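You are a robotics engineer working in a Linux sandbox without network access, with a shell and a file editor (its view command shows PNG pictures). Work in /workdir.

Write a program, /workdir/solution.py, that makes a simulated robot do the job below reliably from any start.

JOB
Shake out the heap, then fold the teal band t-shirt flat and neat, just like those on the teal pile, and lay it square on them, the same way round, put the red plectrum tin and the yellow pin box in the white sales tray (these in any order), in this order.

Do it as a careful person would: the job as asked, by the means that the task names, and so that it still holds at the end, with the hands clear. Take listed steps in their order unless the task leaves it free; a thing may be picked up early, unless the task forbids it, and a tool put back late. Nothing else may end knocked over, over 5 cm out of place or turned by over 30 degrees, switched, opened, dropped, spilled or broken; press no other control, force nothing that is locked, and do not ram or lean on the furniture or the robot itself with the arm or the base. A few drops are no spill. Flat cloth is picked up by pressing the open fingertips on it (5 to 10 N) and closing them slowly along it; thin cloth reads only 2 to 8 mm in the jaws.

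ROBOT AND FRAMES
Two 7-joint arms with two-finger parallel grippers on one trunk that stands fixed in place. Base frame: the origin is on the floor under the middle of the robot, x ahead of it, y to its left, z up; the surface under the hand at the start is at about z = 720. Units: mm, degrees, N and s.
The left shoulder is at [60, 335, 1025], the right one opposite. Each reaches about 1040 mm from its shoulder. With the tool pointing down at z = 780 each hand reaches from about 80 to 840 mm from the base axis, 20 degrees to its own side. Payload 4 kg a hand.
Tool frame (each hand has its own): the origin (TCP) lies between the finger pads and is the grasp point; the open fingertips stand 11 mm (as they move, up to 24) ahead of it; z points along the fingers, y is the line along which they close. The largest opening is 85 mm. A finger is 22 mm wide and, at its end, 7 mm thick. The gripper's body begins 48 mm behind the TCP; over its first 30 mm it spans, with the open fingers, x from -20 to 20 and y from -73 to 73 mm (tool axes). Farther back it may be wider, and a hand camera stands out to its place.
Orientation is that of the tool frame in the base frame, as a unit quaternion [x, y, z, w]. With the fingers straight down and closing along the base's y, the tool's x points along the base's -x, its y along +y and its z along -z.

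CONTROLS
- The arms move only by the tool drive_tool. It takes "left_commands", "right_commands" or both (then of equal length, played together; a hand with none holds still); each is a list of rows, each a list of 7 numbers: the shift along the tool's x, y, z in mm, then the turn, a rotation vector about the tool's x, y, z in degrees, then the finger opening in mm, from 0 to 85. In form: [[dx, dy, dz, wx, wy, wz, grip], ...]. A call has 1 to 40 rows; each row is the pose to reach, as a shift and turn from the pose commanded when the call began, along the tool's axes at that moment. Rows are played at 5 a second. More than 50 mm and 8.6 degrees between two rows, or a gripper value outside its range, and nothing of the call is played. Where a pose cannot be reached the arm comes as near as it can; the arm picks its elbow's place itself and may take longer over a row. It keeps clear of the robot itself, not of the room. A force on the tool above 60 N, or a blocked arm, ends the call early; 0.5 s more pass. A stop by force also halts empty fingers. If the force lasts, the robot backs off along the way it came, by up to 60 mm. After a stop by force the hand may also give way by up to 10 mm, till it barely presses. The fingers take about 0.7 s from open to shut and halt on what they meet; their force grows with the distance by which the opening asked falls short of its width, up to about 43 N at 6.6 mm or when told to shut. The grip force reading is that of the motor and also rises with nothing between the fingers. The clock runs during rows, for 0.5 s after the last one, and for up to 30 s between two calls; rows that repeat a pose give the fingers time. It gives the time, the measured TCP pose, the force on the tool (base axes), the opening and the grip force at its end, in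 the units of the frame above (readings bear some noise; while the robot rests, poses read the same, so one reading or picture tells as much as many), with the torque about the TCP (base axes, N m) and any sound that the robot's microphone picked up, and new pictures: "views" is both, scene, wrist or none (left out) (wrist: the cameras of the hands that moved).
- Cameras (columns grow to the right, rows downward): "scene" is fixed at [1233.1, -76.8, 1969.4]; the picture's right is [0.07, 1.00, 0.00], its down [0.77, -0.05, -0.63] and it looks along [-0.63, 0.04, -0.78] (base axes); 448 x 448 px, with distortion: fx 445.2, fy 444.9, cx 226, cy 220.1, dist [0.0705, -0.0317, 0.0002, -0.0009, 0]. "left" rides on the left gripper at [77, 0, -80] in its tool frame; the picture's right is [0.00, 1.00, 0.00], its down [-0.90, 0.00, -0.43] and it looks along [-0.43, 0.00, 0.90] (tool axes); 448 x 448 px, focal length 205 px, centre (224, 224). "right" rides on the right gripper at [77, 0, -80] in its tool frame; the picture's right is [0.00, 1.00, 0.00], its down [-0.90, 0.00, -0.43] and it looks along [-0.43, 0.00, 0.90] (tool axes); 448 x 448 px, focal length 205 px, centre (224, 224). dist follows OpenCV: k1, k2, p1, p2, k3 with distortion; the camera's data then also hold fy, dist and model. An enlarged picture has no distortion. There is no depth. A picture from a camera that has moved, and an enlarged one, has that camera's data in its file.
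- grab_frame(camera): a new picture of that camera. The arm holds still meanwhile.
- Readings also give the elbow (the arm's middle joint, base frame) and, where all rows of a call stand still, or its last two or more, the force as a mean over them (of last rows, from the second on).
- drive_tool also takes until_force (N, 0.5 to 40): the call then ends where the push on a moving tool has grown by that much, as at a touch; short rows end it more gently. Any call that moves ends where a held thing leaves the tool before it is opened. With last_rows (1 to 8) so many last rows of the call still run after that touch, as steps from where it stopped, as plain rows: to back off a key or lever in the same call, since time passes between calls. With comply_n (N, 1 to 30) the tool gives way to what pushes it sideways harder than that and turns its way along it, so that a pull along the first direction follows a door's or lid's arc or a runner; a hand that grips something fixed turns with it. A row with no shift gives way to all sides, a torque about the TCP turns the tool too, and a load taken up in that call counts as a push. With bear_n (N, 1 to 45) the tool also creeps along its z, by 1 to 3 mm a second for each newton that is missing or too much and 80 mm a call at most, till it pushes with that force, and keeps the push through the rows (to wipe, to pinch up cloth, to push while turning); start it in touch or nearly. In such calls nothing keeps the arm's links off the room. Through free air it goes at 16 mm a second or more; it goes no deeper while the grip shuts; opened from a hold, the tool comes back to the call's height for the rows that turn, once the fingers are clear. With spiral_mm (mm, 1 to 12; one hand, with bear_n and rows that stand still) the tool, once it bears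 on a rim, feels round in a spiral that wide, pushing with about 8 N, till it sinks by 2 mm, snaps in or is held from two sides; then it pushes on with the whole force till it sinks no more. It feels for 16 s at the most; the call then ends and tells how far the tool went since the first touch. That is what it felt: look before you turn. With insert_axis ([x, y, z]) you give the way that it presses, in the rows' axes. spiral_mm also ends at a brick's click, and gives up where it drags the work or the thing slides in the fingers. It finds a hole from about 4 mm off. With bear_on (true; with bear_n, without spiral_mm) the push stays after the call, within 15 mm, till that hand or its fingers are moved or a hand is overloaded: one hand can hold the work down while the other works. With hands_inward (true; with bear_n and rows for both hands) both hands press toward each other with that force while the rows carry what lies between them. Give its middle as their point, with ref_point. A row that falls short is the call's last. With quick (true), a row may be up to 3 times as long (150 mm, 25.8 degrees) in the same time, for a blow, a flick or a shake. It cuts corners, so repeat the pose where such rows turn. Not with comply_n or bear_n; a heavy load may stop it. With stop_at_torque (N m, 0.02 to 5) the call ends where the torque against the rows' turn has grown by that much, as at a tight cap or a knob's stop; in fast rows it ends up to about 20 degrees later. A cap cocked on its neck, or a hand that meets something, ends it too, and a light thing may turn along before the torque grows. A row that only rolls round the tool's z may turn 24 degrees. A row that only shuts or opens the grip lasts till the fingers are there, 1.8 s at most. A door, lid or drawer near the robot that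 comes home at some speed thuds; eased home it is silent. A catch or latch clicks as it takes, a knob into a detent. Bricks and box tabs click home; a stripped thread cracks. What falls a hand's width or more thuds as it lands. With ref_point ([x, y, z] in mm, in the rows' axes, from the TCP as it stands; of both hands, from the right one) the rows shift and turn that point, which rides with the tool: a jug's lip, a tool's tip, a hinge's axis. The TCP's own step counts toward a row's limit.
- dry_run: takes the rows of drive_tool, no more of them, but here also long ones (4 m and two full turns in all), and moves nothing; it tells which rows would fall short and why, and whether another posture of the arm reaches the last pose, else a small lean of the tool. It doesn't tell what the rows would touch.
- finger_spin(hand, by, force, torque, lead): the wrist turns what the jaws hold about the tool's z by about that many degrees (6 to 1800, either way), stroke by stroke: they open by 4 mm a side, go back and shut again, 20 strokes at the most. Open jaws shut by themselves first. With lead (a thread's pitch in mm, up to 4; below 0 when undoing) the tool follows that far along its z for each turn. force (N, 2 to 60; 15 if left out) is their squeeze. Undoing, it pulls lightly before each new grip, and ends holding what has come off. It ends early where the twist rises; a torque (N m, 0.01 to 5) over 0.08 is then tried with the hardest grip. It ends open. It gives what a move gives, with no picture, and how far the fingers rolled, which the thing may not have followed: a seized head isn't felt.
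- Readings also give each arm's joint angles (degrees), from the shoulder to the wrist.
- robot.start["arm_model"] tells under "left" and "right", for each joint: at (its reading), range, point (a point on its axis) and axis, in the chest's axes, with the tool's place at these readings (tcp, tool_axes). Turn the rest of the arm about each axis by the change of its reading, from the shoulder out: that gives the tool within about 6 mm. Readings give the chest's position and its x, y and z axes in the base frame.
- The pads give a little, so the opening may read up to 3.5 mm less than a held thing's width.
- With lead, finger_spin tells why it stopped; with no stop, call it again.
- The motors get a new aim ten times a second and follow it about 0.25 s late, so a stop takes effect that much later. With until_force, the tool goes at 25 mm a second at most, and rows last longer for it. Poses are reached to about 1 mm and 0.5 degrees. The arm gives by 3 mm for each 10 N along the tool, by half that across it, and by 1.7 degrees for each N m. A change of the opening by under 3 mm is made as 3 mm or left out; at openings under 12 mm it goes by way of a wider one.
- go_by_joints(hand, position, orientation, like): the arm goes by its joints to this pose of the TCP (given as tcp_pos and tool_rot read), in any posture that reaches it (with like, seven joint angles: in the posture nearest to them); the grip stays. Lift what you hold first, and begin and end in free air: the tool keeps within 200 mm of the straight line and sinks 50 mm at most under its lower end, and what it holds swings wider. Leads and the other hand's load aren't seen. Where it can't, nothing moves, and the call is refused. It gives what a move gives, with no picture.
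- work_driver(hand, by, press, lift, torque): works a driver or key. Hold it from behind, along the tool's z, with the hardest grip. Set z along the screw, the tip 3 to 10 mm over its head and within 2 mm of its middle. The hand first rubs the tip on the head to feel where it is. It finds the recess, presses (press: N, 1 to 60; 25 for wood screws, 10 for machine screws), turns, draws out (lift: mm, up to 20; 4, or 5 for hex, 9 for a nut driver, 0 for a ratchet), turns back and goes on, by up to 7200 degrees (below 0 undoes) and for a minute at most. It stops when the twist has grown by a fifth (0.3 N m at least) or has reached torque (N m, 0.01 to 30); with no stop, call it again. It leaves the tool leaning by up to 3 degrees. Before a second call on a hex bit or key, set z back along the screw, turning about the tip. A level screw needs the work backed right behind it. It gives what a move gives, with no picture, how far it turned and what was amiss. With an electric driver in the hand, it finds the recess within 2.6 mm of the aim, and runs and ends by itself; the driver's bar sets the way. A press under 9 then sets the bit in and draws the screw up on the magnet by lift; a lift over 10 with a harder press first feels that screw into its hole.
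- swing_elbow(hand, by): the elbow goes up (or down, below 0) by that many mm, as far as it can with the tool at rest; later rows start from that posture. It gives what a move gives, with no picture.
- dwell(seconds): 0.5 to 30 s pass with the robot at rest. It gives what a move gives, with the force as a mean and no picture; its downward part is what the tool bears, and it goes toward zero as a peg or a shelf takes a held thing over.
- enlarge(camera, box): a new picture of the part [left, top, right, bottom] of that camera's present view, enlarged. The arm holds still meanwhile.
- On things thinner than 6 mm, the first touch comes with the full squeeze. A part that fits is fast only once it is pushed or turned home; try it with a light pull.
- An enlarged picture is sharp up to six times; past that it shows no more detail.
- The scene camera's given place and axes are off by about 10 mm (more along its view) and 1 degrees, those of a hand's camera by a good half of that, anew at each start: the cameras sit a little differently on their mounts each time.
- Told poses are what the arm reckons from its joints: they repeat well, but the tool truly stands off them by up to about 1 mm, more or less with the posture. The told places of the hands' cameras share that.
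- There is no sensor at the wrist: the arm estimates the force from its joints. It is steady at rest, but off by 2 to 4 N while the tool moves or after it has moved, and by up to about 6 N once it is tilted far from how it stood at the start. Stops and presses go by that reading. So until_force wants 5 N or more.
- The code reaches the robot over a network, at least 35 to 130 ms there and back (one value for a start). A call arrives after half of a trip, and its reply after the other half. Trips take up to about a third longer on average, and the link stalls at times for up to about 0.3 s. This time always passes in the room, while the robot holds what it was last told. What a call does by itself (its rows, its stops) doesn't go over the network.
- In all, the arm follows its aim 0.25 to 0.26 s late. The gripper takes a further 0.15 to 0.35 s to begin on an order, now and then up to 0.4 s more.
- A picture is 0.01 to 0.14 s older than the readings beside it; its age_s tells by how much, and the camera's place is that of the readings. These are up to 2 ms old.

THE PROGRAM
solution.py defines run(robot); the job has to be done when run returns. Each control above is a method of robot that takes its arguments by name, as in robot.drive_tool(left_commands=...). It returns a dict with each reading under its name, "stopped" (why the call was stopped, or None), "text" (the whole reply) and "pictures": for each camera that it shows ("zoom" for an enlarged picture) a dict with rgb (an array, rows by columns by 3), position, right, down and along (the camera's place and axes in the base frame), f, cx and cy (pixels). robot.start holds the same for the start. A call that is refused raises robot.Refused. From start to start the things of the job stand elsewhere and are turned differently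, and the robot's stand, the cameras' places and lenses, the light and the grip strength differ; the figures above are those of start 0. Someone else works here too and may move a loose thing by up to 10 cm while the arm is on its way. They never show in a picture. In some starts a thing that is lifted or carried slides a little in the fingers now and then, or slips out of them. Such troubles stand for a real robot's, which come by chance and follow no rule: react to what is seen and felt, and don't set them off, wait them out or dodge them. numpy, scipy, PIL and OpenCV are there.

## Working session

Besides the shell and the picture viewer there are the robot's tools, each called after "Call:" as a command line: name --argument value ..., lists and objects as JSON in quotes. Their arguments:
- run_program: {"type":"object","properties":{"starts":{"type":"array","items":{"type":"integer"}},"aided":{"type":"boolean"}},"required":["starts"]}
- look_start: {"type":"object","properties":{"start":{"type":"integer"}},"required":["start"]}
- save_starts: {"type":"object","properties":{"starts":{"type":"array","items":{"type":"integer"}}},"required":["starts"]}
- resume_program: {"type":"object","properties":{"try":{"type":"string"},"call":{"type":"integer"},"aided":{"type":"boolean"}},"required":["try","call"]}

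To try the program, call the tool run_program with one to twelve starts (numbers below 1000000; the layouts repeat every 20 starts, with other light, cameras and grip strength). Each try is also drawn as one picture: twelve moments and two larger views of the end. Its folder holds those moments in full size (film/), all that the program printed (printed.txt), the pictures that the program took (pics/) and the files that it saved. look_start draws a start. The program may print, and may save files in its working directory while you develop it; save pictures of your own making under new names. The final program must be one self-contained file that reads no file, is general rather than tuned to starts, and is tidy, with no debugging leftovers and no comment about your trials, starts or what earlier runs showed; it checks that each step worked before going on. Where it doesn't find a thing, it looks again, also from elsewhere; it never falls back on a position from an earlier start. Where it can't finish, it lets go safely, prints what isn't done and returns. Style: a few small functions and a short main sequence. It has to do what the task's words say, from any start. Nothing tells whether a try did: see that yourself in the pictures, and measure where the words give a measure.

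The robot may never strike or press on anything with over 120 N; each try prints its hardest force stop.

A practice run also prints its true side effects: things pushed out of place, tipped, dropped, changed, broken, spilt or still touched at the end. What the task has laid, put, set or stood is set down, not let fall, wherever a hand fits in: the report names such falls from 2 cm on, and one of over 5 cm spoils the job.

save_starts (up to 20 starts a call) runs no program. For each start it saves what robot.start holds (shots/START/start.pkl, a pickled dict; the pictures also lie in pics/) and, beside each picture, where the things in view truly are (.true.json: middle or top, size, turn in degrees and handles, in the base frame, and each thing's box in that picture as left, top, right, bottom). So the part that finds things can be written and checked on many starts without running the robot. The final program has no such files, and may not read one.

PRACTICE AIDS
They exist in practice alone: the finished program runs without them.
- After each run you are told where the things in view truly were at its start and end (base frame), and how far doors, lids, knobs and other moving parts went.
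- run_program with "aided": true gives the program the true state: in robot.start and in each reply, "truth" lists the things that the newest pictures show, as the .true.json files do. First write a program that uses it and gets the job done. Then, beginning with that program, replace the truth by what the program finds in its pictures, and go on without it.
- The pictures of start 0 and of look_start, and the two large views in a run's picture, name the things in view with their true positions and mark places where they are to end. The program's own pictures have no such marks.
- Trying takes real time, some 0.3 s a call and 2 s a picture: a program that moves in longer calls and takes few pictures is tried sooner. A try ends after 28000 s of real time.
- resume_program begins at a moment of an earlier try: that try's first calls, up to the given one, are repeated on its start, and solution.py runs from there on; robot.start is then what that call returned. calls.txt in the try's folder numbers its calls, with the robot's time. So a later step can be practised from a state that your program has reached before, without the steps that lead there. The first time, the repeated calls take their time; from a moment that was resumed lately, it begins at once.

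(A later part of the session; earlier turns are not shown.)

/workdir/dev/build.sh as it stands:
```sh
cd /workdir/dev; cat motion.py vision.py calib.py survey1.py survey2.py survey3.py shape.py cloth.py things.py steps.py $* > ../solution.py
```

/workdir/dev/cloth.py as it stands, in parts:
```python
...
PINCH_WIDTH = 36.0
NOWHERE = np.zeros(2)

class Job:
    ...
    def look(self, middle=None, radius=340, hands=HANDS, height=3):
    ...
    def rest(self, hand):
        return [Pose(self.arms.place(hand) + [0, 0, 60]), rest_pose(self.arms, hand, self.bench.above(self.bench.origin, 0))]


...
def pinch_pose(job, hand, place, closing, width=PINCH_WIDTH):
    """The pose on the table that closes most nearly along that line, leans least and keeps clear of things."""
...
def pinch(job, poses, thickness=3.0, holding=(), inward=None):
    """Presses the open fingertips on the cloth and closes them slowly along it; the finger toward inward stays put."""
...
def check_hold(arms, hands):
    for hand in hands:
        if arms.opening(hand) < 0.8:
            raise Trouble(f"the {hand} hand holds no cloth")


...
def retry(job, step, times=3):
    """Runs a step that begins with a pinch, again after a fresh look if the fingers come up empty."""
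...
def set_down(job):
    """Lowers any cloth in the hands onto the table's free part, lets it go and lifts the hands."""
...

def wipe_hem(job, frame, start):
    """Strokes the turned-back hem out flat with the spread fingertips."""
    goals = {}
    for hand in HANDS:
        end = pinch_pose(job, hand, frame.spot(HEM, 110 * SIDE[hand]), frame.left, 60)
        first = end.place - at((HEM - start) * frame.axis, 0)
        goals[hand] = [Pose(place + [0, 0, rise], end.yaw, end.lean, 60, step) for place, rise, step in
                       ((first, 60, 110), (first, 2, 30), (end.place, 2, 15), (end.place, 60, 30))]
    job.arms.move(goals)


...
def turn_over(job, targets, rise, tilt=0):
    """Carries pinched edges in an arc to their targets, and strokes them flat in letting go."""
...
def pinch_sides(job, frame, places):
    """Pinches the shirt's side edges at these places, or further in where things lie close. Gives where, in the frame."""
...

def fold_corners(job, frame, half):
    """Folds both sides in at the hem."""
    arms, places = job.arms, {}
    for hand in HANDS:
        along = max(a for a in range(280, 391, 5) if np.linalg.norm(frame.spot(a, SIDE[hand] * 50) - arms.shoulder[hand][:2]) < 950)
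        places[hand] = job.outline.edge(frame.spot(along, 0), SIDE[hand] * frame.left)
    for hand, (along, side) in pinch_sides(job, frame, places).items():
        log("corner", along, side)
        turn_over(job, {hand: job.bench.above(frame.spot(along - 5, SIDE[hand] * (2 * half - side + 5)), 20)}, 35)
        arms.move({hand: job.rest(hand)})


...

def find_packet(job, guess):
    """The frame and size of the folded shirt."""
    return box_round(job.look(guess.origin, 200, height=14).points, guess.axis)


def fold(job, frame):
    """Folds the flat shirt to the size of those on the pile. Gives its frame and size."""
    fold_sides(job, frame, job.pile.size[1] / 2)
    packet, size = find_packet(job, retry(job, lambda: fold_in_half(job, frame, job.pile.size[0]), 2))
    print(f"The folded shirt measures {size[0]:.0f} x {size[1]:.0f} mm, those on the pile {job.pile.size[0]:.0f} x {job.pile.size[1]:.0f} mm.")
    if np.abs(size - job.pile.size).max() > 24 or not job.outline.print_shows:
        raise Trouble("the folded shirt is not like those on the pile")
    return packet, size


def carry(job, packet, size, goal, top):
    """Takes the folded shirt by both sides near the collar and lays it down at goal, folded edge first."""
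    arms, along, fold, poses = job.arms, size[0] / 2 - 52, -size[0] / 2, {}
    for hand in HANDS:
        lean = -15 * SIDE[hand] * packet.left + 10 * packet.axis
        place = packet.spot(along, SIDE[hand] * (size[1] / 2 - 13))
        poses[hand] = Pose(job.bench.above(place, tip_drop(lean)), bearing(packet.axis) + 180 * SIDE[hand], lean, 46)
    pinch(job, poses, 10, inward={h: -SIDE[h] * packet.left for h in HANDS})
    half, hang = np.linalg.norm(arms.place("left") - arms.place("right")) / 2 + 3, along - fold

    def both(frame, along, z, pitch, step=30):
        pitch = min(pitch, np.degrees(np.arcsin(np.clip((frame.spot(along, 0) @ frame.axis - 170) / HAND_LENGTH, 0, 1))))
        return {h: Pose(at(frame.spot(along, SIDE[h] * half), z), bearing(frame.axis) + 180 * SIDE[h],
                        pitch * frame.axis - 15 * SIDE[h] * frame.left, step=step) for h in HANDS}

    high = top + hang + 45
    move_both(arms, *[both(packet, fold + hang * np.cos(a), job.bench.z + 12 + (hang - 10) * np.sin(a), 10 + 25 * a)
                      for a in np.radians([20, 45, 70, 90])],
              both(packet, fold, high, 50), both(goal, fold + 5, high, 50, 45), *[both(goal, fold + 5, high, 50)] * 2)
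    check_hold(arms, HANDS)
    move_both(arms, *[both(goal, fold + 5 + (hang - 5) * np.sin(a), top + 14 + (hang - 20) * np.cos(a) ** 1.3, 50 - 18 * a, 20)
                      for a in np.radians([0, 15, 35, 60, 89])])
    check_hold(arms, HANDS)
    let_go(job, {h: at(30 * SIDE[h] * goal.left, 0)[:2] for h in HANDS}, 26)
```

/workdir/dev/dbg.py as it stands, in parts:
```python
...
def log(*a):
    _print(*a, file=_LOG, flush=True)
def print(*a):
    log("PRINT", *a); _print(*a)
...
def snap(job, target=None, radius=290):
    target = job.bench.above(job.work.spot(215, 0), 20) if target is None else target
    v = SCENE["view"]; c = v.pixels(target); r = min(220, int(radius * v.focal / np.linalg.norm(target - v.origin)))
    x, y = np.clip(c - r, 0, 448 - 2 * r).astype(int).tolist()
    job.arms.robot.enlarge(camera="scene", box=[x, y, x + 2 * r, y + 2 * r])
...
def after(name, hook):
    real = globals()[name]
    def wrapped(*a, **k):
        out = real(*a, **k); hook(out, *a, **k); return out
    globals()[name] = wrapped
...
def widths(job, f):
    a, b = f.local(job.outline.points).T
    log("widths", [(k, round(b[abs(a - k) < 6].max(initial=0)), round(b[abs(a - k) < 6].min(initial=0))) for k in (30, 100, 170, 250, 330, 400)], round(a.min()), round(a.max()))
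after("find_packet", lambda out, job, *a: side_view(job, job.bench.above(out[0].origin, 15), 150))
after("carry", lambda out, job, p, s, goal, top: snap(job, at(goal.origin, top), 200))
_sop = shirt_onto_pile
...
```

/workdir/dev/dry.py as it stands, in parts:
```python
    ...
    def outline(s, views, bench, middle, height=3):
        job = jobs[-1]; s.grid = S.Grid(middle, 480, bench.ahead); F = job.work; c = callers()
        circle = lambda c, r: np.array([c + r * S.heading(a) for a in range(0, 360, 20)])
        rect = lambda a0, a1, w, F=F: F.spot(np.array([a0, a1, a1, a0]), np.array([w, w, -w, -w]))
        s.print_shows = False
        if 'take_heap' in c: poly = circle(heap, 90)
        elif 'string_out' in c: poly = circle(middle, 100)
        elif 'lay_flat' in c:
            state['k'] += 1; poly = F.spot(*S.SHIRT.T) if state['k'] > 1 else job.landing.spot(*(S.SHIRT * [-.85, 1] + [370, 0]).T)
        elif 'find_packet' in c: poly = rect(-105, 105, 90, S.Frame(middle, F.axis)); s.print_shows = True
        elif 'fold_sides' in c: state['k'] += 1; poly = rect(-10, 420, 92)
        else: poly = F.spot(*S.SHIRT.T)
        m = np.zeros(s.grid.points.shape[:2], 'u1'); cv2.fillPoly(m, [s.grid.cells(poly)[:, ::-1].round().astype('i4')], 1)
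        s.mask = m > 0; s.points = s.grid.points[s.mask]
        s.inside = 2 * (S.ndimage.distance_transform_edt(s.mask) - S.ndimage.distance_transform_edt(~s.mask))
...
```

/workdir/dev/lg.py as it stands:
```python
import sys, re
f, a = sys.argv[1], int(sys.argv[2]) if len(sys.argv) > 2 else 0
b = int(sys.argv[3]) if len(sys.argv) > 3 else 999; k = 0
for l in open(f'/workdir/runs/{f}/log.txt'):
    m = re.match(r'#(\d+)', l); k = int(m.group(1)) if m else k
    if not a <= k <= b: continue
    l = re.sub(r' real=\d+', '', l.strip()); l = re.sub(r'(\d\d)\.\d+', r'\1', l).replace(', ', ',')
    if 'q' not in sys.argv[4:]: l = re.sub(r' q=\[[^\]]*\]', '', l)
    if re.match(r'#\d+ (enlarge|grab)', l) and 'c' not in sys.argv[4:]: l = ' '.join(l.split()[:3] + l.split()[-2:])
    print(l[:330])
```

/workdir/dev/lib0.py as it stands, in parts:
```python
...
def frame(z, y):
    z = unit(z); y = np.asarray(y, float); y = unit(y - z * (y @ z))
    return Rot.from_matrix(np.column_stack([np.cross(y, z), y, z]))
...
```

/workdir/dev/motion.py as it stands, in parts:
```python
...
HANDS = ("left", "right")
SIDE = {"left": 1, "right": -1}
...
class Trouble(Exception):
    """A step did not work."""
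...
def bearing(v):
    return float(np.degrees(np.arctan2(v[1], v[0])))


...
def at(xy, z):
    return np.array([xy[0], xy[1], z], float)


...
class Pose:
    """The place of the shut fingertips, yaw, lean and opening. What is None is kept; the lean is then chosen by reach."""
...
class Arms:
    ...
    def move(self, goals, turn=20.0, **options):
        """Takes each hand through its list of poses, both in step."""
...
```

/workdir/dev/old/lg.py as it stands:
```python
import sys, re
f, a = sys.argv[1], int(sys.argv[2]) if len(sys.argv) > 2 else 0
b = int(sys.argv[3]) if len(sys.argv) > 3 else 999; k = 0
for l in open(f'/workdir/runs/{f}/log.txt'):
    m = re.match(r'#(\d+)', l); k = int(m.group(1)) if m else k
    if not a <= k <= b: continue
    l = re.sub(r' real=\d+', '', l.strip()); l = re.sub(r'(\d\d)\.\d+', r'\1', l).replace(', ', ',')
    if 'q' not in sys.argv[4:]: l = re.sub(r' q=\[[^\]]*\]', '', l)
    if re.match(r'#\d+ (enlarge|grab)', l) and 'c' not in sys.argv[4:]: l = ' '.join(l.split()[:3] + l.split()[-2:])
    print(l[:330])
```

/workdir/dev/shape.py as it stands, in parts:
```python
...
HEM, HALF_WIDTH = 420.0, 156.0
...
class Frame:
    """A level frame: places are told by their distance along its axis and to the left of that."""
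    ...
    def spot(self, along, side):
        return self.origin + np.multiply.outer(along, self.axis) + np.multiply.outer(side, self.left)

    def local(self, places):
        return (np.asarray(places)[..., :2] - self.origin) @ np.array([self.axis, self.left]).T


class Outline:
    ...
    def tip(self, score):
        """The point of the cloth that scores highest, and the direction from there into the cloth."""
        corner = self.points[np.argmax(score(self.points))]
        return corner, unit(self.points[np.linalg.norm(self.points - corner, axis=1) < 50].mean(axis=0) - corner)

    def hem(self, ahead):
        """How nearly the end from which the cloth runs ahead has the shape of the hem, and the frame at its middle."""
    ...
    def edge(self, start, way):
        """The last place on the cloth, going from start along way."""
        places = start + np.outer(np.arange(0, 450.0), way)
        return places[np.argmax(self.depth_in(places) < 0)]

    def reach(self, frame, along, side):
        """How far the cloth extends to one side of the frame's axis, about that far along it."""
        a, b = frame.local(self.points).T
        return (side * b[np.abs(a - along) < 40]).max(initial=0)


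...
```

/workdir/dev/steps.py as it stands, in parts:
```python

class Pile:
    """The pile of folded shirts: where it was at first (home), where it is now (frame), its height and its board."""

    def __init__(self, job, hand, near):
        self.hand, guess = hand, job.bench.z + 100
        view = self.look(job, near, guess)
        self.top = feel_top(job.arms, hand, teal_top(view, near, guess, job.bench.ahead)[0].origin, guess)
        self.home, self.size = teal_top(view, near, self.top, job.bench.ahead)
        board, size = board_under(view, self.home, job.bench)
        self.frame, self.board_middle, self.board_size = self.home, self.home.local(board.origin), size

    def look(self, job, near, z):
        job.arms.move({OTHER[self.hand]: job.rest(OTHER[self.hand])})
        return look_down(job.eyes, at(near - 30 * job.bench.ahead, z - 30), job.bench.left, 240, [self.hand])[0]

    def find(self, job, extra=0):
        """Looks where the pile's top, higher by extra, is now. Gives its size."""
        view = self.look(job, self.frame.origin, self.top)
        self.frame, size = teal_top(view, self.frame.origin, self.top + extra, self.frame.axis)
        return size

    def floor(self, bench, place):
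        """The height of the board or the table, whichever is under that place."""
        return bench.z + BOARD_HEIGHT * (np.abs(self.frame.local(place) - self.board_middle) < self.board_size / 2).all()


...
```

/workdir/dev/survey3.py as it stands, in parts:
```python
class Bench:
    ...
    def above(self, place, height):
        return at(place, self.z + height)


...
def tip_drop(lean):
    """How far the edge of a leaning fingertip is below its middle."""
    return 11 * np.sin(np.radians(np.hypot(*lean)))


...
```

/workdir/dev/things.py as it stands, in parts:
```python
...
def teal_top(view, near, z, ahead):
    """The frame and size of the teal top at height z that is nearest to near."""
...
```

```bash
cd /workdir; python dev/show.py 032_start0 3 450 0; python dev/lg.py 032_start0 0 100 | grep -v '^#'
```

```text
likeness 0.91 [ 1. -0.]
likeness 1.01 [-1.  0.]
flat True [409.  19.] -2.4 print False
corner 392 122
corner 391 119
widths [(30,106,-125),(100,202,-216),(170,175,-187),(250,122,-110),(330,90,-82),(400,76,-68)] -7 426
held {'left': array([113,172]),'right': array([127,195 ])}
widths [(30,98,-93),(100,98,-99),(170,96,-99),(250,94,-94),(330,92,-84),(400,80,-70)] -7 424
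```

View /workdir/v/b.png

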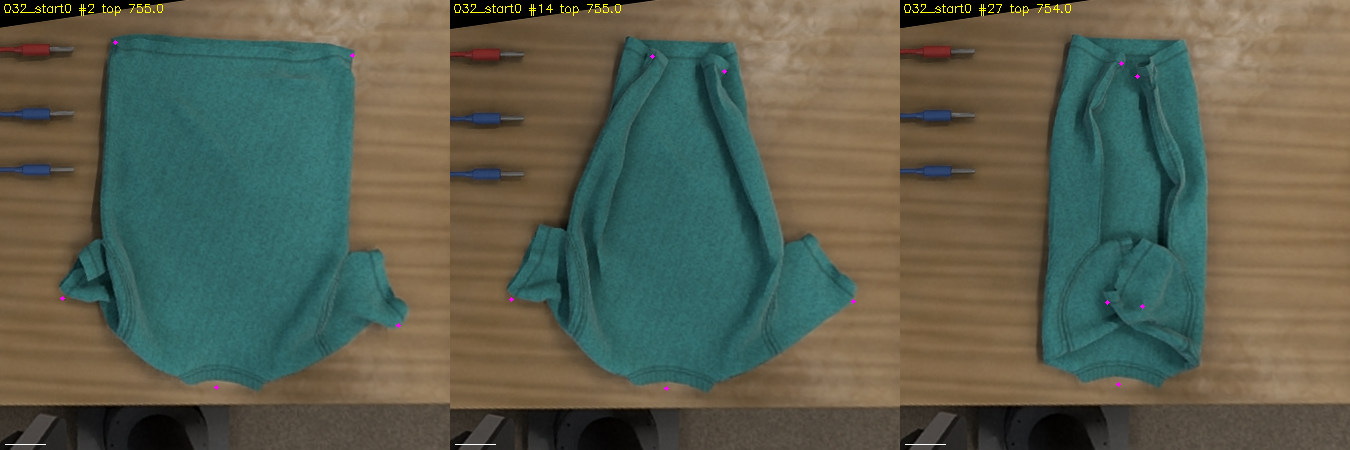

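```bash
cd /workdir && python - <<'E'
s=open('dev/cloth.py').read()
a=s.index('def fold_corners'); b=s.index('def find_packet')
s=s[:a]+'''def fold_corners(job, frame, half, hands):
    """Folds the sides in at the hem."""
    places = {h: job.outline.edge(frame.spot(farthest(job, frame, h, 55, 390), 0), SIDE[h] * frame.left) for h in hands}
    for hand, (along, side) in pinch_sides(job, frame, places).items():
        turn_over(job, {hand: job.bench.above(frame.spot(along - 5, SIDE[hand] * (2 * half - side + 5)), 20)}, 35)
        job.arms.move({hand: job.rest(hand)})


def fold_sleeves(job, frame, half, hands):
    """Draws the sleeves out straight and folds them in."""
    tips = {h: job.outline.tip(lambda points: frame.local(points) @ [0, SIDE[h]])[0] for h in hands}
    held = {h: (along, 220 - 0.5 * max(0, along - 85)) for h, (along, _) in pinch_sides(job, frame, tips).items()}
    job.arms.move({h: [Pose(job.arms.place(h) + [0, 0, 15]), Pose(job.bench.above(frame.spot(along, SIDE[h] * side), 20), step=15)]
                   for h, (along, side) in held.items()})
    check_hold(job.arms, hands)
    for hand, (along, side) in held.items():
        turn_over(job, {hand: job.bench.above(frame.spot(along - 20, SIDE[hand] * (2 * half - side + 10)), 25)}, 85)
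        job.arms.move({hand: job.rest(hand)})


def fold_sides(job, frame, half):
    """Folds both sides in, at the hem and then at the sleeves, again where they are seen to lie out still."""
    for step, along, limit in ((fold_corners, 390, 130), (fold_sleeves, 120, 145)):
        hands = HANDS
        for _ in range(3):
            try:
                step(job, frame, half, hands)
            except Trouble as trouble:
                print(f"Trying again, as {trouble}.")
                set_down(job)
            outline = job.look(height=10)
            if not (hands := [h for h in HANDS if outline.reach(frame, along, SIDE[h]) > limit]):
                break
        else:
            raise Trouble("the sides would not stay folded")


def fold_in_half(job, frame, length):
    """Folds the collar over onto the hem, after drawing the strip nearer if that is far off."""
    arms, outline, poses = job.arms, job.outline, {}
    ends = [np.mean([outline.edge(frame.spot(along, 0), side * frame.left) for side in (1, -1)], axis=0) for along in (60, 380)]
    strip = Frame(ends[0], ends[1] - ends[0])
    for hand in HANDS:
        place = outline.edge(strip.spot(0, SIDE[hand] * 76), -strip.axis) + 14 * strip.axis
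        lean = -15 * SIDE[hand] * strip.left
        poses[hand] = Pose(job.bench.above(place, tip_drop(lean)), bearing(strip.axis) + SIDE[hand] * 270, lean, 40)
    pinch(job, poses, 6, inward={h: strip.axis for h in HANDS})
    span = max(np.linalg.norm(strip.spot(HEM - 60, SIDE[h] * 150) - arms.shoulder[h][:2]) for h in HANDS)
    pull = max(0, min(span - 660, 140, strip.origin @ strip.axis - 330))
    arms.move({h: [Pose(arms.place(h) - at(pull * strip.axis, -6), p.yaw, p.lean, step=25)] for h, p in poses.items()})
    held = {h: strip.local(arms.place(h)) for h in HANDS}
    end = np.mean([along for along, _ in held.values()]) + 2 * (length - 20)
    turn_over(job, {h: job.bench.above(strip.spot(end, side + 6 * SIDE[h]), 24) for h, (_, side) in held.items()}, 65, 20)
    return Frame(strip.spot(end + 45 - length / 2, 0), strip.axis)


'''+s[b:]
s=s.replace('''def wipe_hem(job, frame, start):''','''def farthest(job, frame, hand, side, along):
    """That distance along the frame, or less if the hand would not reach so far."""
    while np.linalg.norm(frame.spot(along, SIDE[hand] * side) - job.arms.shoulder[hand][:2]) > 962:
        along -= 3
    return along


def wipe_hem(job, frame, start):''')
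s=s.replace('''        end = pinch_pose(job, hand, frame.spot(HEM, 110 * SIDE[hand]), frame.left, 60)
        first = end.place - at((HEM - start) * frame.axis, 0)''','''        along = farthest(job, frame, hand, 110, HEM)
        end = pinch_pose(job, hand, frame.spot(along, 110 * SIDE[hand]), frame.left, 60)
        first = end.place - at((along - start) * frame.axis, 0)''')
a=s.index('def fold(job'); b=s.index('def carry')
s=s[:a]+'''def fold(job, frame):
    """Folds the flat shirt to the size of those on the pile. Gives its frame and size."""
    length, width = job.pile.size
    fold_sides(job, frame, width / 2)
    packet, size = find_packet(job, retry(job, lambda: fold_in_half(job, frame, length), 2))
    print(f"The folded shirt measures {size[0]:.0f} x {size[1]:.0f} mm, those on the pile {length:.0f} x {width:.0f} mm.")
    if np.abs(size - job.pile.size).max() > SIZE_PLAY or not job.outline.print_shows:
        raise Trouble("the folded shirt is not like those on the pile")
    return packet, size


'''+s[b:]
s=s.replace("size[0] / 2 - 52","size[0] / 2 - 62").replace('NOWHERE = np.zeros(2)','SIZE_PLAY = 18.0\nNOWHERE = np.zeros(2)')
open('dev/cloth.py','w').write(s)
t=open('dev/steps.py').read()
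t=t.replace('''        self.home, self.size = teal_top(view, near, self.top, job.bench.ahead)
''','''        self.home, flat_part = teal_top(view, near, self.top, job.bench.ahead)
        self.size = flat_part + ROUNDED_EDGES
''').replace('''

class Pile:''','''

ROUNDED_EDGES = np.array([5.0, 9.0])


class Pile:''',1)
open('dev/steps.py','w').write(t)
d=open('dev/dbg.py').read()
d=d.replace('after("find_packet"','''after("pinch_sides", lambda out, *a: log("pinched", [v.round() for v in out.values()]))
_fih = fold_in_half
def fold_in_half(job, f, *a):
    widths(job, f); return _fih(job, f, *a)
SIZE_PLAY = 40
after("find_packet"''')
d=d.replace('''after("carry", lambda out, job, p, s, goal, top: snap(job, at(goal.origin, top), 200))''','''after("carry", lambda out, job, p, s, goal, top: (job.arms.move({h: job.rest(h) for h in HANDS}), snap(job, at(goal.origin, top), 200)))
after("teal_top", lambda out, *a: log("top", out[0].origin.round(), round(bearing(out[0].axis), 1), out[1].round()))''')
open('dev/dbg.py','w').write(d)
E
sed -i "s/elif 'fold_sides' in c: state\['k'\] += 1; poly = rect(-10, 420, 92)/elif 'fold_sides' in c: state['f'] = state.get('f', 0) + 1; poly = rect(-10, 420, 92) if state['f'] > 1 else F.spot(*(S.SHIRT * np.where(S.SHIRT[:, :1] > 400, [1, .5], 1)).T)/" dev/dry.py
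sh dev/build.sh; python dev/dry.py 0 2 5 7 9 13 15 18 19
```

```text
The folded shirt measures 211 x 182 mm, those on the pile 212 x 185 mm.
    red plectrum tin [ 446. -535.]
    yellow pin box [ 446. -479.]
0 done t 200 work [404. -24.] depth 30.0 landing [451. -81.] shift [0. 0.]
The folded shirt measures 212 x 182 mm, those on the pile 212 x 185 mm.
    red plectrum tin [ 575. -540.]
    yellow pin box [ 585. -484.]
2 done t 226 work [494.  13.] depth 30.0 landing [492. -67.] shift [-27. 137.]
The folded shirt measures 212 x 182 mm, those on the pile 212 x 185 mm.
    red plectrum tin [ 673. -583.]
    yellow pin box [ 675. -527.]
5 done t 232 work [595.  14.] depth 30.0 landing [595. -76.] shift [-65. 200.]
The folded shirt measures 210 x 182 mm, those on the pile 212 x 185 mm.
    red plectrum tin [ 370. -449.]
    yellow pin box [ 380. -395.]
7 done t 199 work [315. 100.] depth 30.0 landing [313.  30.] shift [0. 0.]
The folded shirt measures 212 x 182 mm, those on the pile 212 x 185 mm.
    red plectrum tin [ 422. -845.]
    yellow pin box [ 406. -791.]
9 done t 230 work [ 351. -265.] depth 75.0 landing [ 351. -305.] shift [-50. 141.]
The folded shirt measures 211 x 182 mm, those on the pile 212 x 185 mm.
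    red plectrum tin [ 693. -562.]
    yellow pin box [ 679. -508.]
13 done t 224 work [601.  -8.] depth 30.0 landing [631. -38.] shift [-41. 113.]
The folded shirt measures 211 x 182 mm, those on the pile 212 x 185 mm.
    red plectrum tin [ 407. -416.]
    yellow pin box [ 407. -360.]
15 done t 199 work [350. 101.] depth 30.0 landing [395.  81.] shift [0. 0.]
The folded shirt measures 211 x 182 mm, those on the pile 212 x 185 mm.
    red plectrum tin [ 301. -320.]
    yellow pin box [ 307. -264.]
18 done t 202 work [341. 186.] depth 120.0 landing [356. 116.] shift [0. 0.]
The folded shirt measures 212 x 182 mm, those on the pile 212 x 185 mm.
    red plectrum tin [ 627. -636.]
    yellow pin box [ 623. -580.]
19 done t 229 work [556. -34.] depth 30.0 landing [ 556. -114.] shift [-58. 160.]
```

```bash
cd /workdir && sh dev/build.sh dbg.py
```

```text
(no output)
```

Call:
run_program --starts '[0,2,5,7,9,15]' --aided true

```text
start 0: the program ran to its end; ended at 275 s after 151 calls; force stops 0; side effects: none; picture: runs/033_start0/film.png
truly, at the start (base frame, mm): teal band t-shirt middle [496.0, 383.0, 751.0], its own corners (two of the hem, then the upper outer ends) [[521.0, 320.0, 722.0], [497.0, 374.0, 721.0], [577.0, 446.0, 721.0], [444.0, 307.0, 721.0]], the middle of its top edge [472.0, 482.0, 722.0], 20% lying open; red plectrum tin middle [440.0, -403.0, 758.0], turned -90.0 degrees; tray top [446.0, -507.0, 752.0], turned -90.0 degrees; yellow pin box middle [443.0, -335.0, 759.0], turned -90.0 degrees; folded teal t-shirt middle [610.0, -447.0, 800.0], turned -90.0 degrees; folded teal t-shirt middle [617.0, -441.0, 779.0], turned -89.0 degrees; folded teal t-shirt middle [610.0, -450.0, 758.0], turned -92.0 degrees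; black merch board middle [564.0, -446.0, 734.0], turned -90.0 degrees; white sales tray middle [446.0, -507.0, 756.0], turned -90.0 degrees; blue lead plug middle [670.0, 247.0, 727.0], turned -178.0 degrees; blue lead plug middle [740.0, 247.0, 727.0], turned -1.0 degrees; blue jack lead middle [706.0, 400.0, 724.0]; red lead plug middle [820.0, 247.0, 727.0], turned -1.0 degrees
truly, at the end (base frame, mm): teal band t-shirt middle [592.0, -458.0, 828.0], its own corners (two of the hem, then the upper outer ends) [[622.0, -509.0, 814.0], [639.0, -475.0, 827.0], [592.0, -473.0, 819.0], [645.0, -406.0, 811.0]], the middle of its top edge [716.0, -445.0, 812.0], 29% lying open; red plectrum tin middle [446.0, -531.0, 762.0], turned -93.0 degrees; tray top [446.0, -507.0, 752.0], turned -90.0 degrees; yellow pin box middle [445.0, -476.0, 763.0], turned -90.0 degrees; white sales tray middle [446.0, -507.0, 756.0], turned -90.0 degrees; folded teal t-shirt middle [610.0, -447.0, 800.0], turned -90.0 degrees; folded teal t-shirt middle [617.0, -441.0, 779.0], turned -89.0 degrees; folded teal t-shirt middle [610.0, -450.0, 758.0], turned -92.0 degrees; black merch board middle [564.0, -446.0, 734.0], turned -90.0 degrees
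The folded shirt measures 214 x 206 mm, those on the pile 213 x 185 mm.

start 2: the program ran to its end; ended at 223 s after 122 calls; force stops 0; side effects: lead blue b was pushed out of place; picture: runs/033_start2/film.png
truly, at the start (base frame, mm): teal band t-shirt middle [577.0, 356.0, 751.0], its own corners (two of the hem, then the upper outer ends) [[584.0, 289.0, 722.0], [576.0, 347.0, 721.0], [673.0, 397.0, 721.0], [506.0, 297.0, 721.0]], the middle of its top edge [579.0, 457.0, 722.0], 21% lying open; red plectrum tin middle [591.0, -409.0, 758.0], turned -100.0 degrees; tray top [580.0, -512.0, 752.0], turned -100.0 degrees; yellow pin box middle [605.0, -342.0, 759.0], turned -100.0 degrees; white sales tray middle [580.0, -512.0, 756.0], turned -100.0 degrees; blue lead plug middle [770.0, 247.0, 727.0], turned -178.0 degrees; folded teal t-shirt middle [751.0, -479.0, 800.0], turned -99.0 degrees; black merch board middle [707.0, -471.0, 734.0], turned -100.0 degrees
truly, at the end (base frame, mm): teal band t-shirt middle [638.0, -333.0, 751.0], its own corners (two of the hem, then the upper outer ends) [[562.0, -354.0, 722.0], [552.0, -256.0, 734.0], [824.0, -302.0, 761.0], [510.0, -280.0, 722.0]], the middle of its top edge [631.0, -250.0, 722.0], 34% lying open; red plectrum tin middle [575.0, -540.0, 762.0], turned -101.0 degrees; tray top [580.0, -511.0, 752.0], turned -100.0 degrees; yellow pin box middle [588.0, -486.0, 763.0], turned -97.0 degrees; folded teal t-shirt middle [752.0, -480.0, 800.0], turned -99.0 degrees; white sales tray middle [580.0, -511.0, 756.0], turned -100.0 degrees; folded teal t-shirt middle [757.0, -482.0, 779.0], turned -98.0 degrees; folded teal t-shirt middle [751.0, -488.0, 758.0], turned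 -101.0 degrees; black merch board middle [707.0, -471.0, 734.0], turned -100.0 degrees
truly, parts that move: badge die slide slides from 0 (shut) to 100 (open) mm: 0 at the start, 0 to 0 on the way, 0 at the end
Starting the shirt again, as the left hand does not reach the cloth.
GAVE UP the shirt is not folded and on the pile
Not done: the white sales tray is not in sight.

start 5: the program ran to its end; ended at 221 s after 121 calls; force stops 0; side effects: none; picture: runs/033_start5/film.png
truly, at the start (base frame, mm): teal band t-shirt middle [669.0, 402.0, 751.0], its own corners (two of the hem, then the upper outer ends) [[669.0, 334.0, 722.0], [667.0, 393.0, 721.0], [768.0, 433.0, 721.0], [593.0, 350.0, 721.0]], the middle of its top edge [681.0, 502.0, 722.0], 21% lying open; red plectrum tin middle [672.0, -451.0, 758.0], turned -93.0 degrees; tray top [674.0, -555.0, 752.0], turned -93.0 degrees; yellow pin box middle [678.0, -383.0, 759.0], turned -93.0 degrees; white sales tray middle [674.0, -555.0, 756.0], turned -93.0 degrees
truly, at the end (base frame, mm): teal band t-shirt middle [857.0, 9.0, 725.0], its own corners (two of the hem, then the upper outer ends) [[1022.0, 136.0, 754.0], [1044.0, -126.0, 754.0], [743.0, -219.0, 721.0], [760.0, 245.0, 725.0]], the middle of its top edge [658.0, 11.0, 722.0], 88% lying open; red plectrum tin middle [674.0, -582.0, 762.0], turned -93.0 degrees; tray top [674.0, -554.0, 752.0], turned -93.0 degrees; yellow pin box middle [675.0, -525.0, 763.0], turned -91.0 degrees; white sales tray middle [674.0, -554.0, 756.0], turned -93.0 degrees
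truly, parts that move: badge die slide slides from 0 (shut) to 100 (open) mm: 0 at the start, 0 to 0 on the way, 0 at the end; tester test button slides from 0 (shut) to 3 (open) mm: -0 at the start, -0 to -0 on the way, -0 at the end
Starting the shirt again, as the shirt would not lie flat.
GAVE UP the shirt is not folded and on the pile

start 7: the program ran to its end; ended at 272 s after 147 calls; force stops 0; side effects: lead blue b was pushed out of place; lead blue was pushed out of place; picture: runs/033_start7/film.png
truly, at the start (base frame, mm): teal band t-shirt middle [388.0, 468.0, 751.0], its own corners (two of the hem, then the upper outer ends) [[390.0, 400.0, 722.0], [386.0, 459.0, 721.0], [486.0, 501.0, 721.0], [313.0, 414.0, 721.0]], the middle of its top edge [398.0, 568.0, 722.0], 21% lying open; red plectrum tin middle [387.0, -318.0, 758.0], turned -101.0 degrees; tray top [375.0, -422.0, 752.0], turned -101.0 degrees; yellow pin box middle [402.0, -252.0, 759.0], turned -101.0 degrees; folded teal t-shirt middle [546.0, -391.0, 800.0], turned -100.0 degrees; folded teal t-shirt middle [552.0, -395.0, 779.0], turned -99.0 degrees; folded teal t-shirt middle [545.0, -399.0, 758.0], turned -102.0 degrees; black merch board middle [502.0, -382.0, 734.0], turned -101.0 degrees; blue lead plug middle [570.0, 347.0, 727.0], turned -178.0 degrees; white sales tray middle [375.0, -422.0, 756.0], turned -101.0 degrees; blue lead plug middle [640.0, 347.0, 727.0], turned -1.0 degrees; red lead plug middle [720.0, 347.0, 727.0], turned -1.0 degrees; red lead plug middle [780.0, 347.0, 727.0], turned -178.0 degrees; blue jack lead middle [606.0, 500.0, 724.0]
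truly, at the end (base frame, mm): teal band t-shirt middle [569.0, 107.0, 725.0], its own corners (two of the hem, then the upper outer ends) [[738.0, 234.0, 733.0], [728.0, -38.0, 743.0], [452.0, -107.0, 738.0], [452.0, 252.0, 737.0]], the middle of its top edge [371.0, 128.0, 722.0], 83% lying open; red plectrum tin middle [369.0, -447.0, 762.0], turned -101.0 degrees; tray top [375.0, -422.0, 752.0], turned -101.0 degrees; yellow pin box middle [379.0, -393.0, 763.0], turned -101.0 degrees; folded teal t-shirt middle [546.0, -392.0, 800.0], turned -100.0 degrees; folded teal t-shirt middle [552.0, -395.0, 779.0], turned -99.0 degrees; white sales tray middle [375.0, -422.0, 756.0], turned -101.0 degrees; folded teal t-shirt middle [545.0, -399.0, 758.0], turned -102.0 degrees; black merch board middle [502.0, -382.0, 734.0], turned -101.0 degrees
truly, parts that move: badge die slide slides from 0 (shut) to 100 (open) mm: 0 at the start, 0 to 0 on the way, 0 at the end
Starting the shirt again, as the shirt would not lie flat.
GAVE UP the shirt is not folded and on the pile

start 9: the program ran to its end; ended at 325 s after 176 calls; force stops 0; side effects: none; picture: runs/033_start9/film.png
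truly, at the start (base frame, mm): teal band t-shirt middle [371.0, 114.0, 751.0], its own corners (two of the hem, then the upper outer ends) [[374.0, 46.0, 722.0], [369.0, 105.0, 721.0], [469.0, 148.0, 721.0], [297.0, 59.0, 721.0]], the middle of its top edge [380.0, 214.0, 722.0], 20% lying open; red plectrum tin middle [378.0, -721.0, 758.0], turned -74.0 degrees; tray top [414.0, -818.0, 752.0], turned -74.0 degrees; yellow pin box middle [361.0, -654.0, 759.0], turned -74.0 degrees; folded teal t-shirt middle [553.0, -714.0, 800.0], turned -73.0 degrees; folded teal t-shirt middle [558.0, -706.0, 779.0], turned -72.0 degrees; blue lead plug middle [570.0, -53.0, 727.0], turned -178.0 degrees; folded teal t-shirt middle [554.0, -712.0, 758.0], turned -75.0 degrees; black merch board middle [509.0, -726.0, 734.0], turned -74.0 degrees; blue lead plug middle [640.0, -53.0, 727.0], turned -1.0 degrees; white sales tray middle [414.0, -818.0, 756.0], turned -74.0 degrees; blue jack lead middle [606.0, 100.0, 724.0]; red lead plug middle [720.0, -53.0, 727.0], turned -1.0 degrees
truly, at the end (base frame, mm): teal band t-shirt middle [534.0, -721.0, 826.0], its own corners (two of the hem, then the upper outer ends) [[539.0, -728.0, 816.0], [617.0, -738.0, 812.0], [566.0, -706.0, 811.0], [518.0, -667.0, 814.0]], the middle of its top edge [647.0, -671.0, 812.0], 33% lying open; red plectrum tin middle [429.0, -837.0, 762.0], turned -71.0 degrees; tray top [419.0, -811.0, 752.0], turned -71.0 degrees; yellow pin box middle [410.0, -783.0, 763.0], turned -71.0 degrees; folded teal t-shirt middle [553.0, -706.0, 800.0], turned -72.0 degrees; white sales tray middle [419.0, -811.0, 756.0], turned -71.0 degrees; folded teal t-shirt middle [557.0, -700.0, 779.0], turned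 -71.0 degrees; folded teal t-shirt middle [554.0, -704.0, 758.0], turned -73.0 degrees; black merch board middle [509.0, -715.0, 734.0], turned -71.0 degrees
The folded shirt measures 203 x 215 mm, those on the pile 216 x 188 mm.
Not done: the yellow pin box is not in sight.

start 15: the program ran to its end; ended at 274 s after 151 calls; force stops 0; side effects: none; picture: runs/033_start15/film.png
truly, at the start (base frame, mm): teal band t-shirt middle [452.0, 539.0, 751.0], its own corners (two of the hem, then the upper outer ends) [[463.0, 472.0, 722.0], [451.0, 530.0, 722.0], [545.0, 586.0, 721.0], [385.0, 476.0, 721.0]], the middle of its top edge [448.0, 640.0, 722.0], 21% lying open; red plectrum tin middle [399.0, -284.0, 758.0], turned -89.0 degrees; tray top [407.0, -388.0, 752.0], turned -89.0 degrees; yellow pin box middle [401.0, -216.0, 759.0], turned -89.0 degrees; folded teal t-shirt middle [570.0, -325.0, 800.0], turned -89.0 degrees; folded teal t-shirt middle [577.0, -318.0, 779.0], turned -88.0 degrees; folded teal t-shirt middle [570.0, -327.0, 758.0], turned -91.0 degrees; black merch board middle [524.0, -324.0, 734.0], turned -89.0 degrees; blue lead plug middle [620.0, 397.0, 727.0], turned -178.0 degrees; white sales tray middle [407.0, -388.0, 756.0], turned -89.0 degrees; blue lead plug middle [690.0, 397.0, 727.0], turned -1.0 degrees; red lead plug middle [770.0, 397.0, 727.0], turned -1.0 degrees
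truly, at the end (base frame, mm): teal band t-shirt middle [549.0, -316.0, 827.0], its own corners (two of the hem, then the upper outer ends) [[616.0, -247.0, 812.0], [533.0, -238.0, 811.0], [612.0, -396.0, 811.0], [534.0, -283.0, 811.0]], the middle of its top edge [664.0, -309.0, 813.0], 26% lying open; red plectrum tin middle [406.0, -415.0, 762.0], turned -86.0 degrees; tray top [407.0, -388.0, 752.0], turned -89.0 degrees; yellow pin box middle [407.0, -359.0, 763.0], turned -89.0 degrees; folded teal t-shirt middle [570.0, -325.0, 800.0], turned -89.0 degrees; white sales tray middle [407.0, -388.0, 756.0], turned -89.0 degrees; folded teal t-shirt middle [578.0, -318.0, 779.0], turned -88.0 degrees; folded teal t-shirt middle [570.0, -327.0, 758.0], turned -91.0 degrees; black merch board middle [524.0, -324.0, 734.0], turned -89.0 degrees
The folded shirt measures 202 x 183 mm, those on the pile 216 x 187 mm.
```

```bash
cd /workdir; python dev/show.py 033_start0,033_start9,033_start15 6 300 0 'lay_flat|fold|stack|find_packet|side_view|^$' ; for r in 0 9 15; do python dev/lg.py 033_start$r 0 300 | grep -v '^#' | grep -v found; done
```

```text
box [ 603. -444.] -0.2 [202. 170.]
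top [ 603. -444.] -0.2 [202. 170.]
box [ 604. -444.] 0.3 [208. 176.]
top [ 604. -444.] 0.3 [208. 176.]
box [ 571. -444.] 1.3 [314. 266.]
table 719 [372. -44.] -0.7 landing [447. -45.] work [403.   5.] pile [ 604. -444.] 0.3 [213. 185.] 808 board [-32.  -0.] [314. 266.] shift [0. 0.]
likeness 1.01 [ 1. -0.]
likeness 0.62 [-1.  0.]
likeness 0.89 [ 1. -0.]
likeness 1.01 [-1.  0.]
flat False [415.  17.] -2.7 print False
likeness 0.89 [ 1. -0.]
likeness 1.01 [-1.  0.]
flat True [413.  13.] -1.7 print False
pinched [array([393.,127.]),array([392.,122.])]
pinched [array([125.,202.]),array([115.,195.])]
widths [(30,92,-90),(100,96,-93),(170,101,-89),(250,102,-84),(330,98,-79),(400,85,-73)] -3 429
box [652.   5.] -0.6 [214. 206.]
PRINT The folded shirt measures 214 x 206 mm,those on the pile 213 x 185 mm.
box [ 604. -444.] -0.2 [208. 176.]
top [ 604. -444.] -0.2 [208. 176.]
box [ 605. -448.] 2.8 [217. 198.]
top [ 605. -448.] 2.8 [217. 198.]
box [ 546. -715.] 18 [205. 174.]
top [ 546. -715.] 18 [205. 174.]
box [ 547. -715.] 17 [211. 179.]
top [ 547. -715.] 17 [211. 179.]
box [ 518. -724.] 17 [329. 269.]
table 720 [ 267. -323.] -0.9 landing [ 342. -304.] work [ 344. -174.] pile [ 547. -715.] 17 [216. 188.] 809 board [-31.  -0.] [329. 269.] shift [-49. 142.]
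likeness 1.01 [ 1. -0.]
likeness 0.6 [-1.  0.]
likeness 0.88 [ 1. -0.]
likeness 1.01 [-1.  0.]
flat False [ 348. -185.] 0.7 print False
likeness 0.87 [ 1. -0.]
likeness 1.02 [-1.  0.]
flat True [ 390. -170.] -2.1 print False
pinched [array([393.,134.]),array([390.,125.])]
pinched [array([138.,204.]),array([123.,208.])]
widths [(30,94,-106),(100,98,-106),(170,95,-105),(250,87,-105),(330,83,-102),(400,60,-88)] 2 440
box [ 629. -176.] -0.1 [203. 215.]
PRINT The folded shirt measures 203 x 215 mm,those on the pile 216 x 188 mm.
box [ 500. -589.] 19 [211. 180.]
top [ 500. -589.] 19 [211. 180.]
box [ 494. -594.] 20 [227. 226.]
top [ 494. -594.] 20 [227. 226.]
box [ 543. -712.] 20 [228. 227.]
top [ 543. -712.] 20 [228. 227.]
PRINT Not done: the yellow pin box is not in sight.
box [ 561. -324.] 0.0 [204. 173.]
top [ 561. -324.] 0.0 [204. 173.]
box [ 563. -324.] 1.5 [211. 178.]
top [ 563. -324.] 1.5 [211. 178.]
box [ 532. -324.] 2.0 [320. 266.]
table 719 [320.  83.] -0.5 landing [380.  92.] work [350.  92.] pile [ 563. -324.] 1.5 [216. 187.] 809 board [-31.   0.] [320. 266.] shift [0. 0.]
likeness 1.01 [ 1. -0.]
likeness 0.66 [-1.  0.]
likeness 0.89 [ 1. -0.]
likeness 1.01 [-1.  0.]
flat False [353.  91.] -0.4 print False
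likeness 0.88 [ 1. -0.]
likeness 1.01 [-1.  0.]
flat True [380. 118.] -5.4 print False
pinched [array([393.,122.]),array([394.,123.])]
pinched [array([ 91.,169.]),array([119.,207.])]
widths [(30,91,-89),(100,83,-90),(170,87,-88),(250,86,-89),(330,81,-88),(400,70,-88)] 6 437
box [666.  80.] -2.2 [202. 183.]
PRINT The folded shirt measures 202 x 183 mm,those on the pile 216 x 187 mm.
box [ 563. -323.] 1.5 [210. 178.]
top [ 563. -323.] 1.5 [210. 178.]
box [ 562. -325.] -3.5 [207. 198.]
top [ 562. -325.] -3.5 [207. 198.]
```

View /workdir/v/b.png

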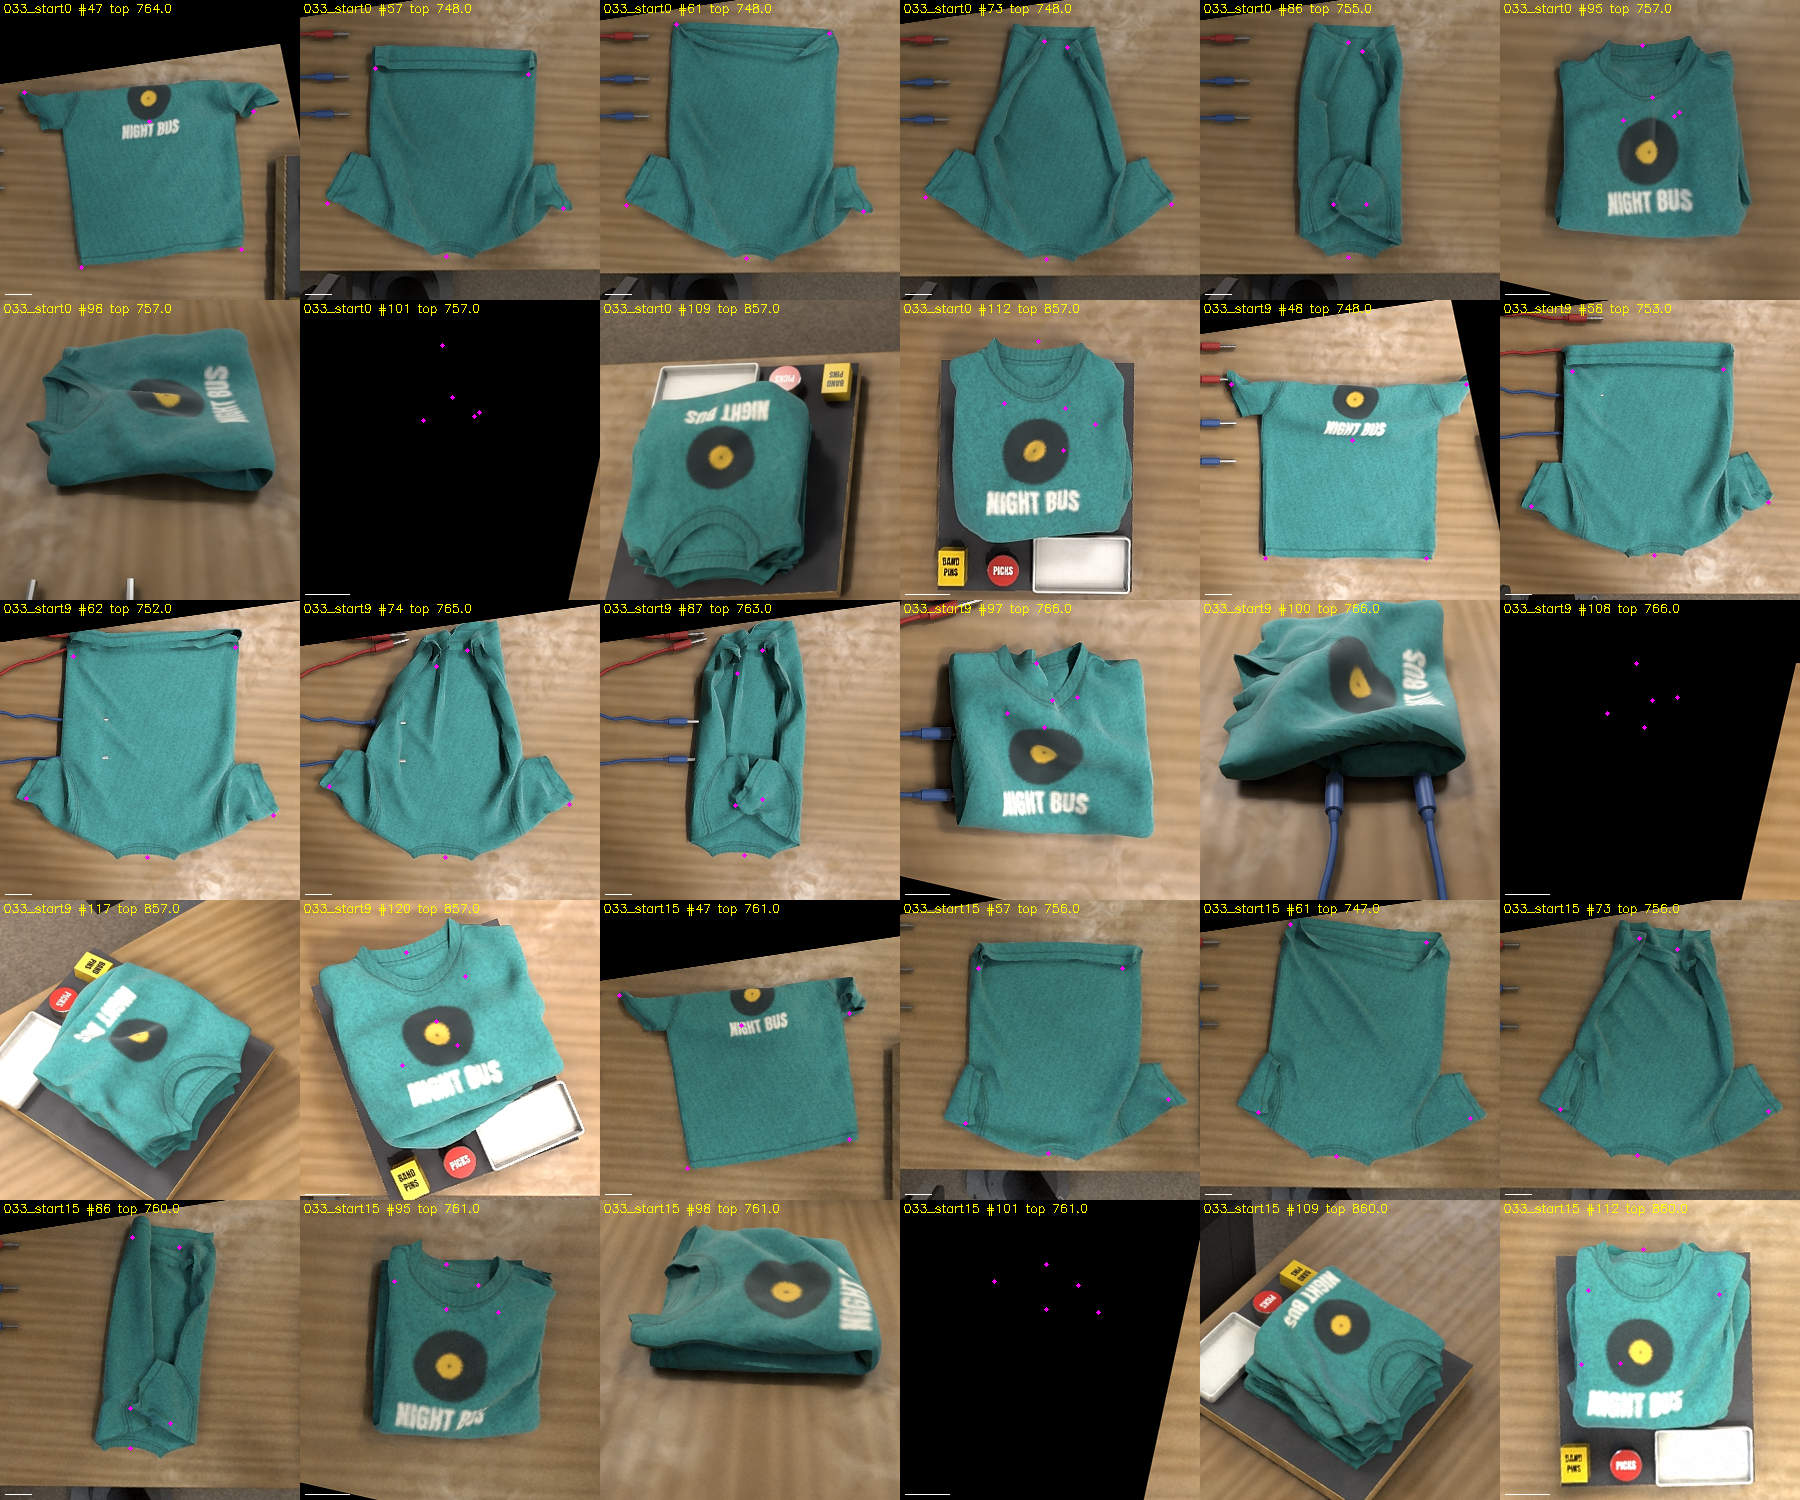

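```bash
cd /workdir && python dev/show.py 033_start2,033_start5,033_start7 7 256 0 'lay_flat|string' ; for r in 2 5 7; do python dev/lg.py 033_start$r 0 300 | grep -v '^#' | grep -v 'found\|^box\|^top' | tr '\n' ';' | sed 's/likeness//g'; echo; done
```

```text
table 720 [471. -70.] -0.3 landing [501. -70.] work [501.   0.] pile [ 745. -479.] -9.3 [214. 186.] 810 board [-35.  -0.] [316. 265.] shift [-26. 138.]; 0.99 [ 1. -0.]; 0.61 [-1.  0.]; 0.91 [ 1. -0.]; 1.01 [-1.  0.];flat False [527. -41.] 3.8 print False; 0.9 [ 1. -0.]; 1.01 [-1.  0.];flat False [613. -83.] 13 print False; 0.87 [ 1. -0.]; 0.95 [-1.  0.];flat False [677. -31.] 6.1 print False; 0.87 [ 1. -0.]; 0.96 [-1.  0.];flat False [699. -18.] 3.6 print False; 0.69 [ 1. -0.]; 0.62 [-1.  0.];PRINT Starting the shirt again,as the left hand does not reach the cloth.;PRINT GAVE UP the shirt is not folded and on the pile;PRINT Not done: the white sales tray is not in sight.;
table 720 [568. -27.] 0.5 landing [598. -77.] work [597.   3.] pile [ 834. -498.] -1.5 [213. 188.] 810 board [-30.  -2.] [321. 267.] shift [-67. 199.]; 1.01 [1. 0.]; 0.68 [-1. -0.]; 0.92 [1. 0.]; 1.01 [-1. -0.];flat False [610.  -0.] 0.1 print False; 0.89 [1. 0.]; 1.01 [-1. -0.];flat False [636.  25.] -4.3 print False; 0.9 [1. 0.]; 1.01 [-1. -0.];flat False [641.  22.] -3.4 print False; 0.9 [1. 0.]; 1.01 [-1. -0.];flat False [646.  20.] -2.4 print False; 0.89 [1. 0.]; 1.01 [-1. -0.];flat False [654.  19.] -2.6 print False; 0.89 [1. 0.]; 1.01 [-1. -0.];flat False [652.  23.] -3.3 print False; 0.89 [1. 0.]; 1.01 [-1. -0.];flat False [659.  16.] -2.1 print False;PRINT Starting the shirt again,as the shirt would not lie flat.;PRINT GAVE UP the shirt is not folded and on the pile;
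table 719 [274.  37.] -0.4 landing [319.  27.] work [305.  97.] pile [ 539. -390.] -9.9 [212. 184.] 809 board [-31.   1.] [326. 266.] shift [0. 0.]; 1.0 [ 1. -0.]; 0.75 [-1.  0.]; 0.91 [ 1. -0.]; 1.01 [-1.  0.];flat False [318.  64.] 3.6 print False; 0.89 [ 1. -0.]; 1.01 [-1.  0.];flat False [404.  90.] 0.4 print False; 0.89 [ 1. -0.]; 0.97 [-1.  0.];flat False [476. 118.] -5.0 print False; 0.57 [ 1. -0.]; 0.53 [-1.  0.]; 0.83 [ 1. -0.]; 0.71 [-1.  0.]; 0.99 [ 1. -0.]; 0.8 [-1.  0.]; 0.91 [ 1. -0.]; 1.02 [-1.  0.];flat False [302.  90.] -0.5 print False;PRINT Starting the shirt again,as the shirt would not lie flat.;PRINT GAVE UP the shirt is not folded and on the pile;
```

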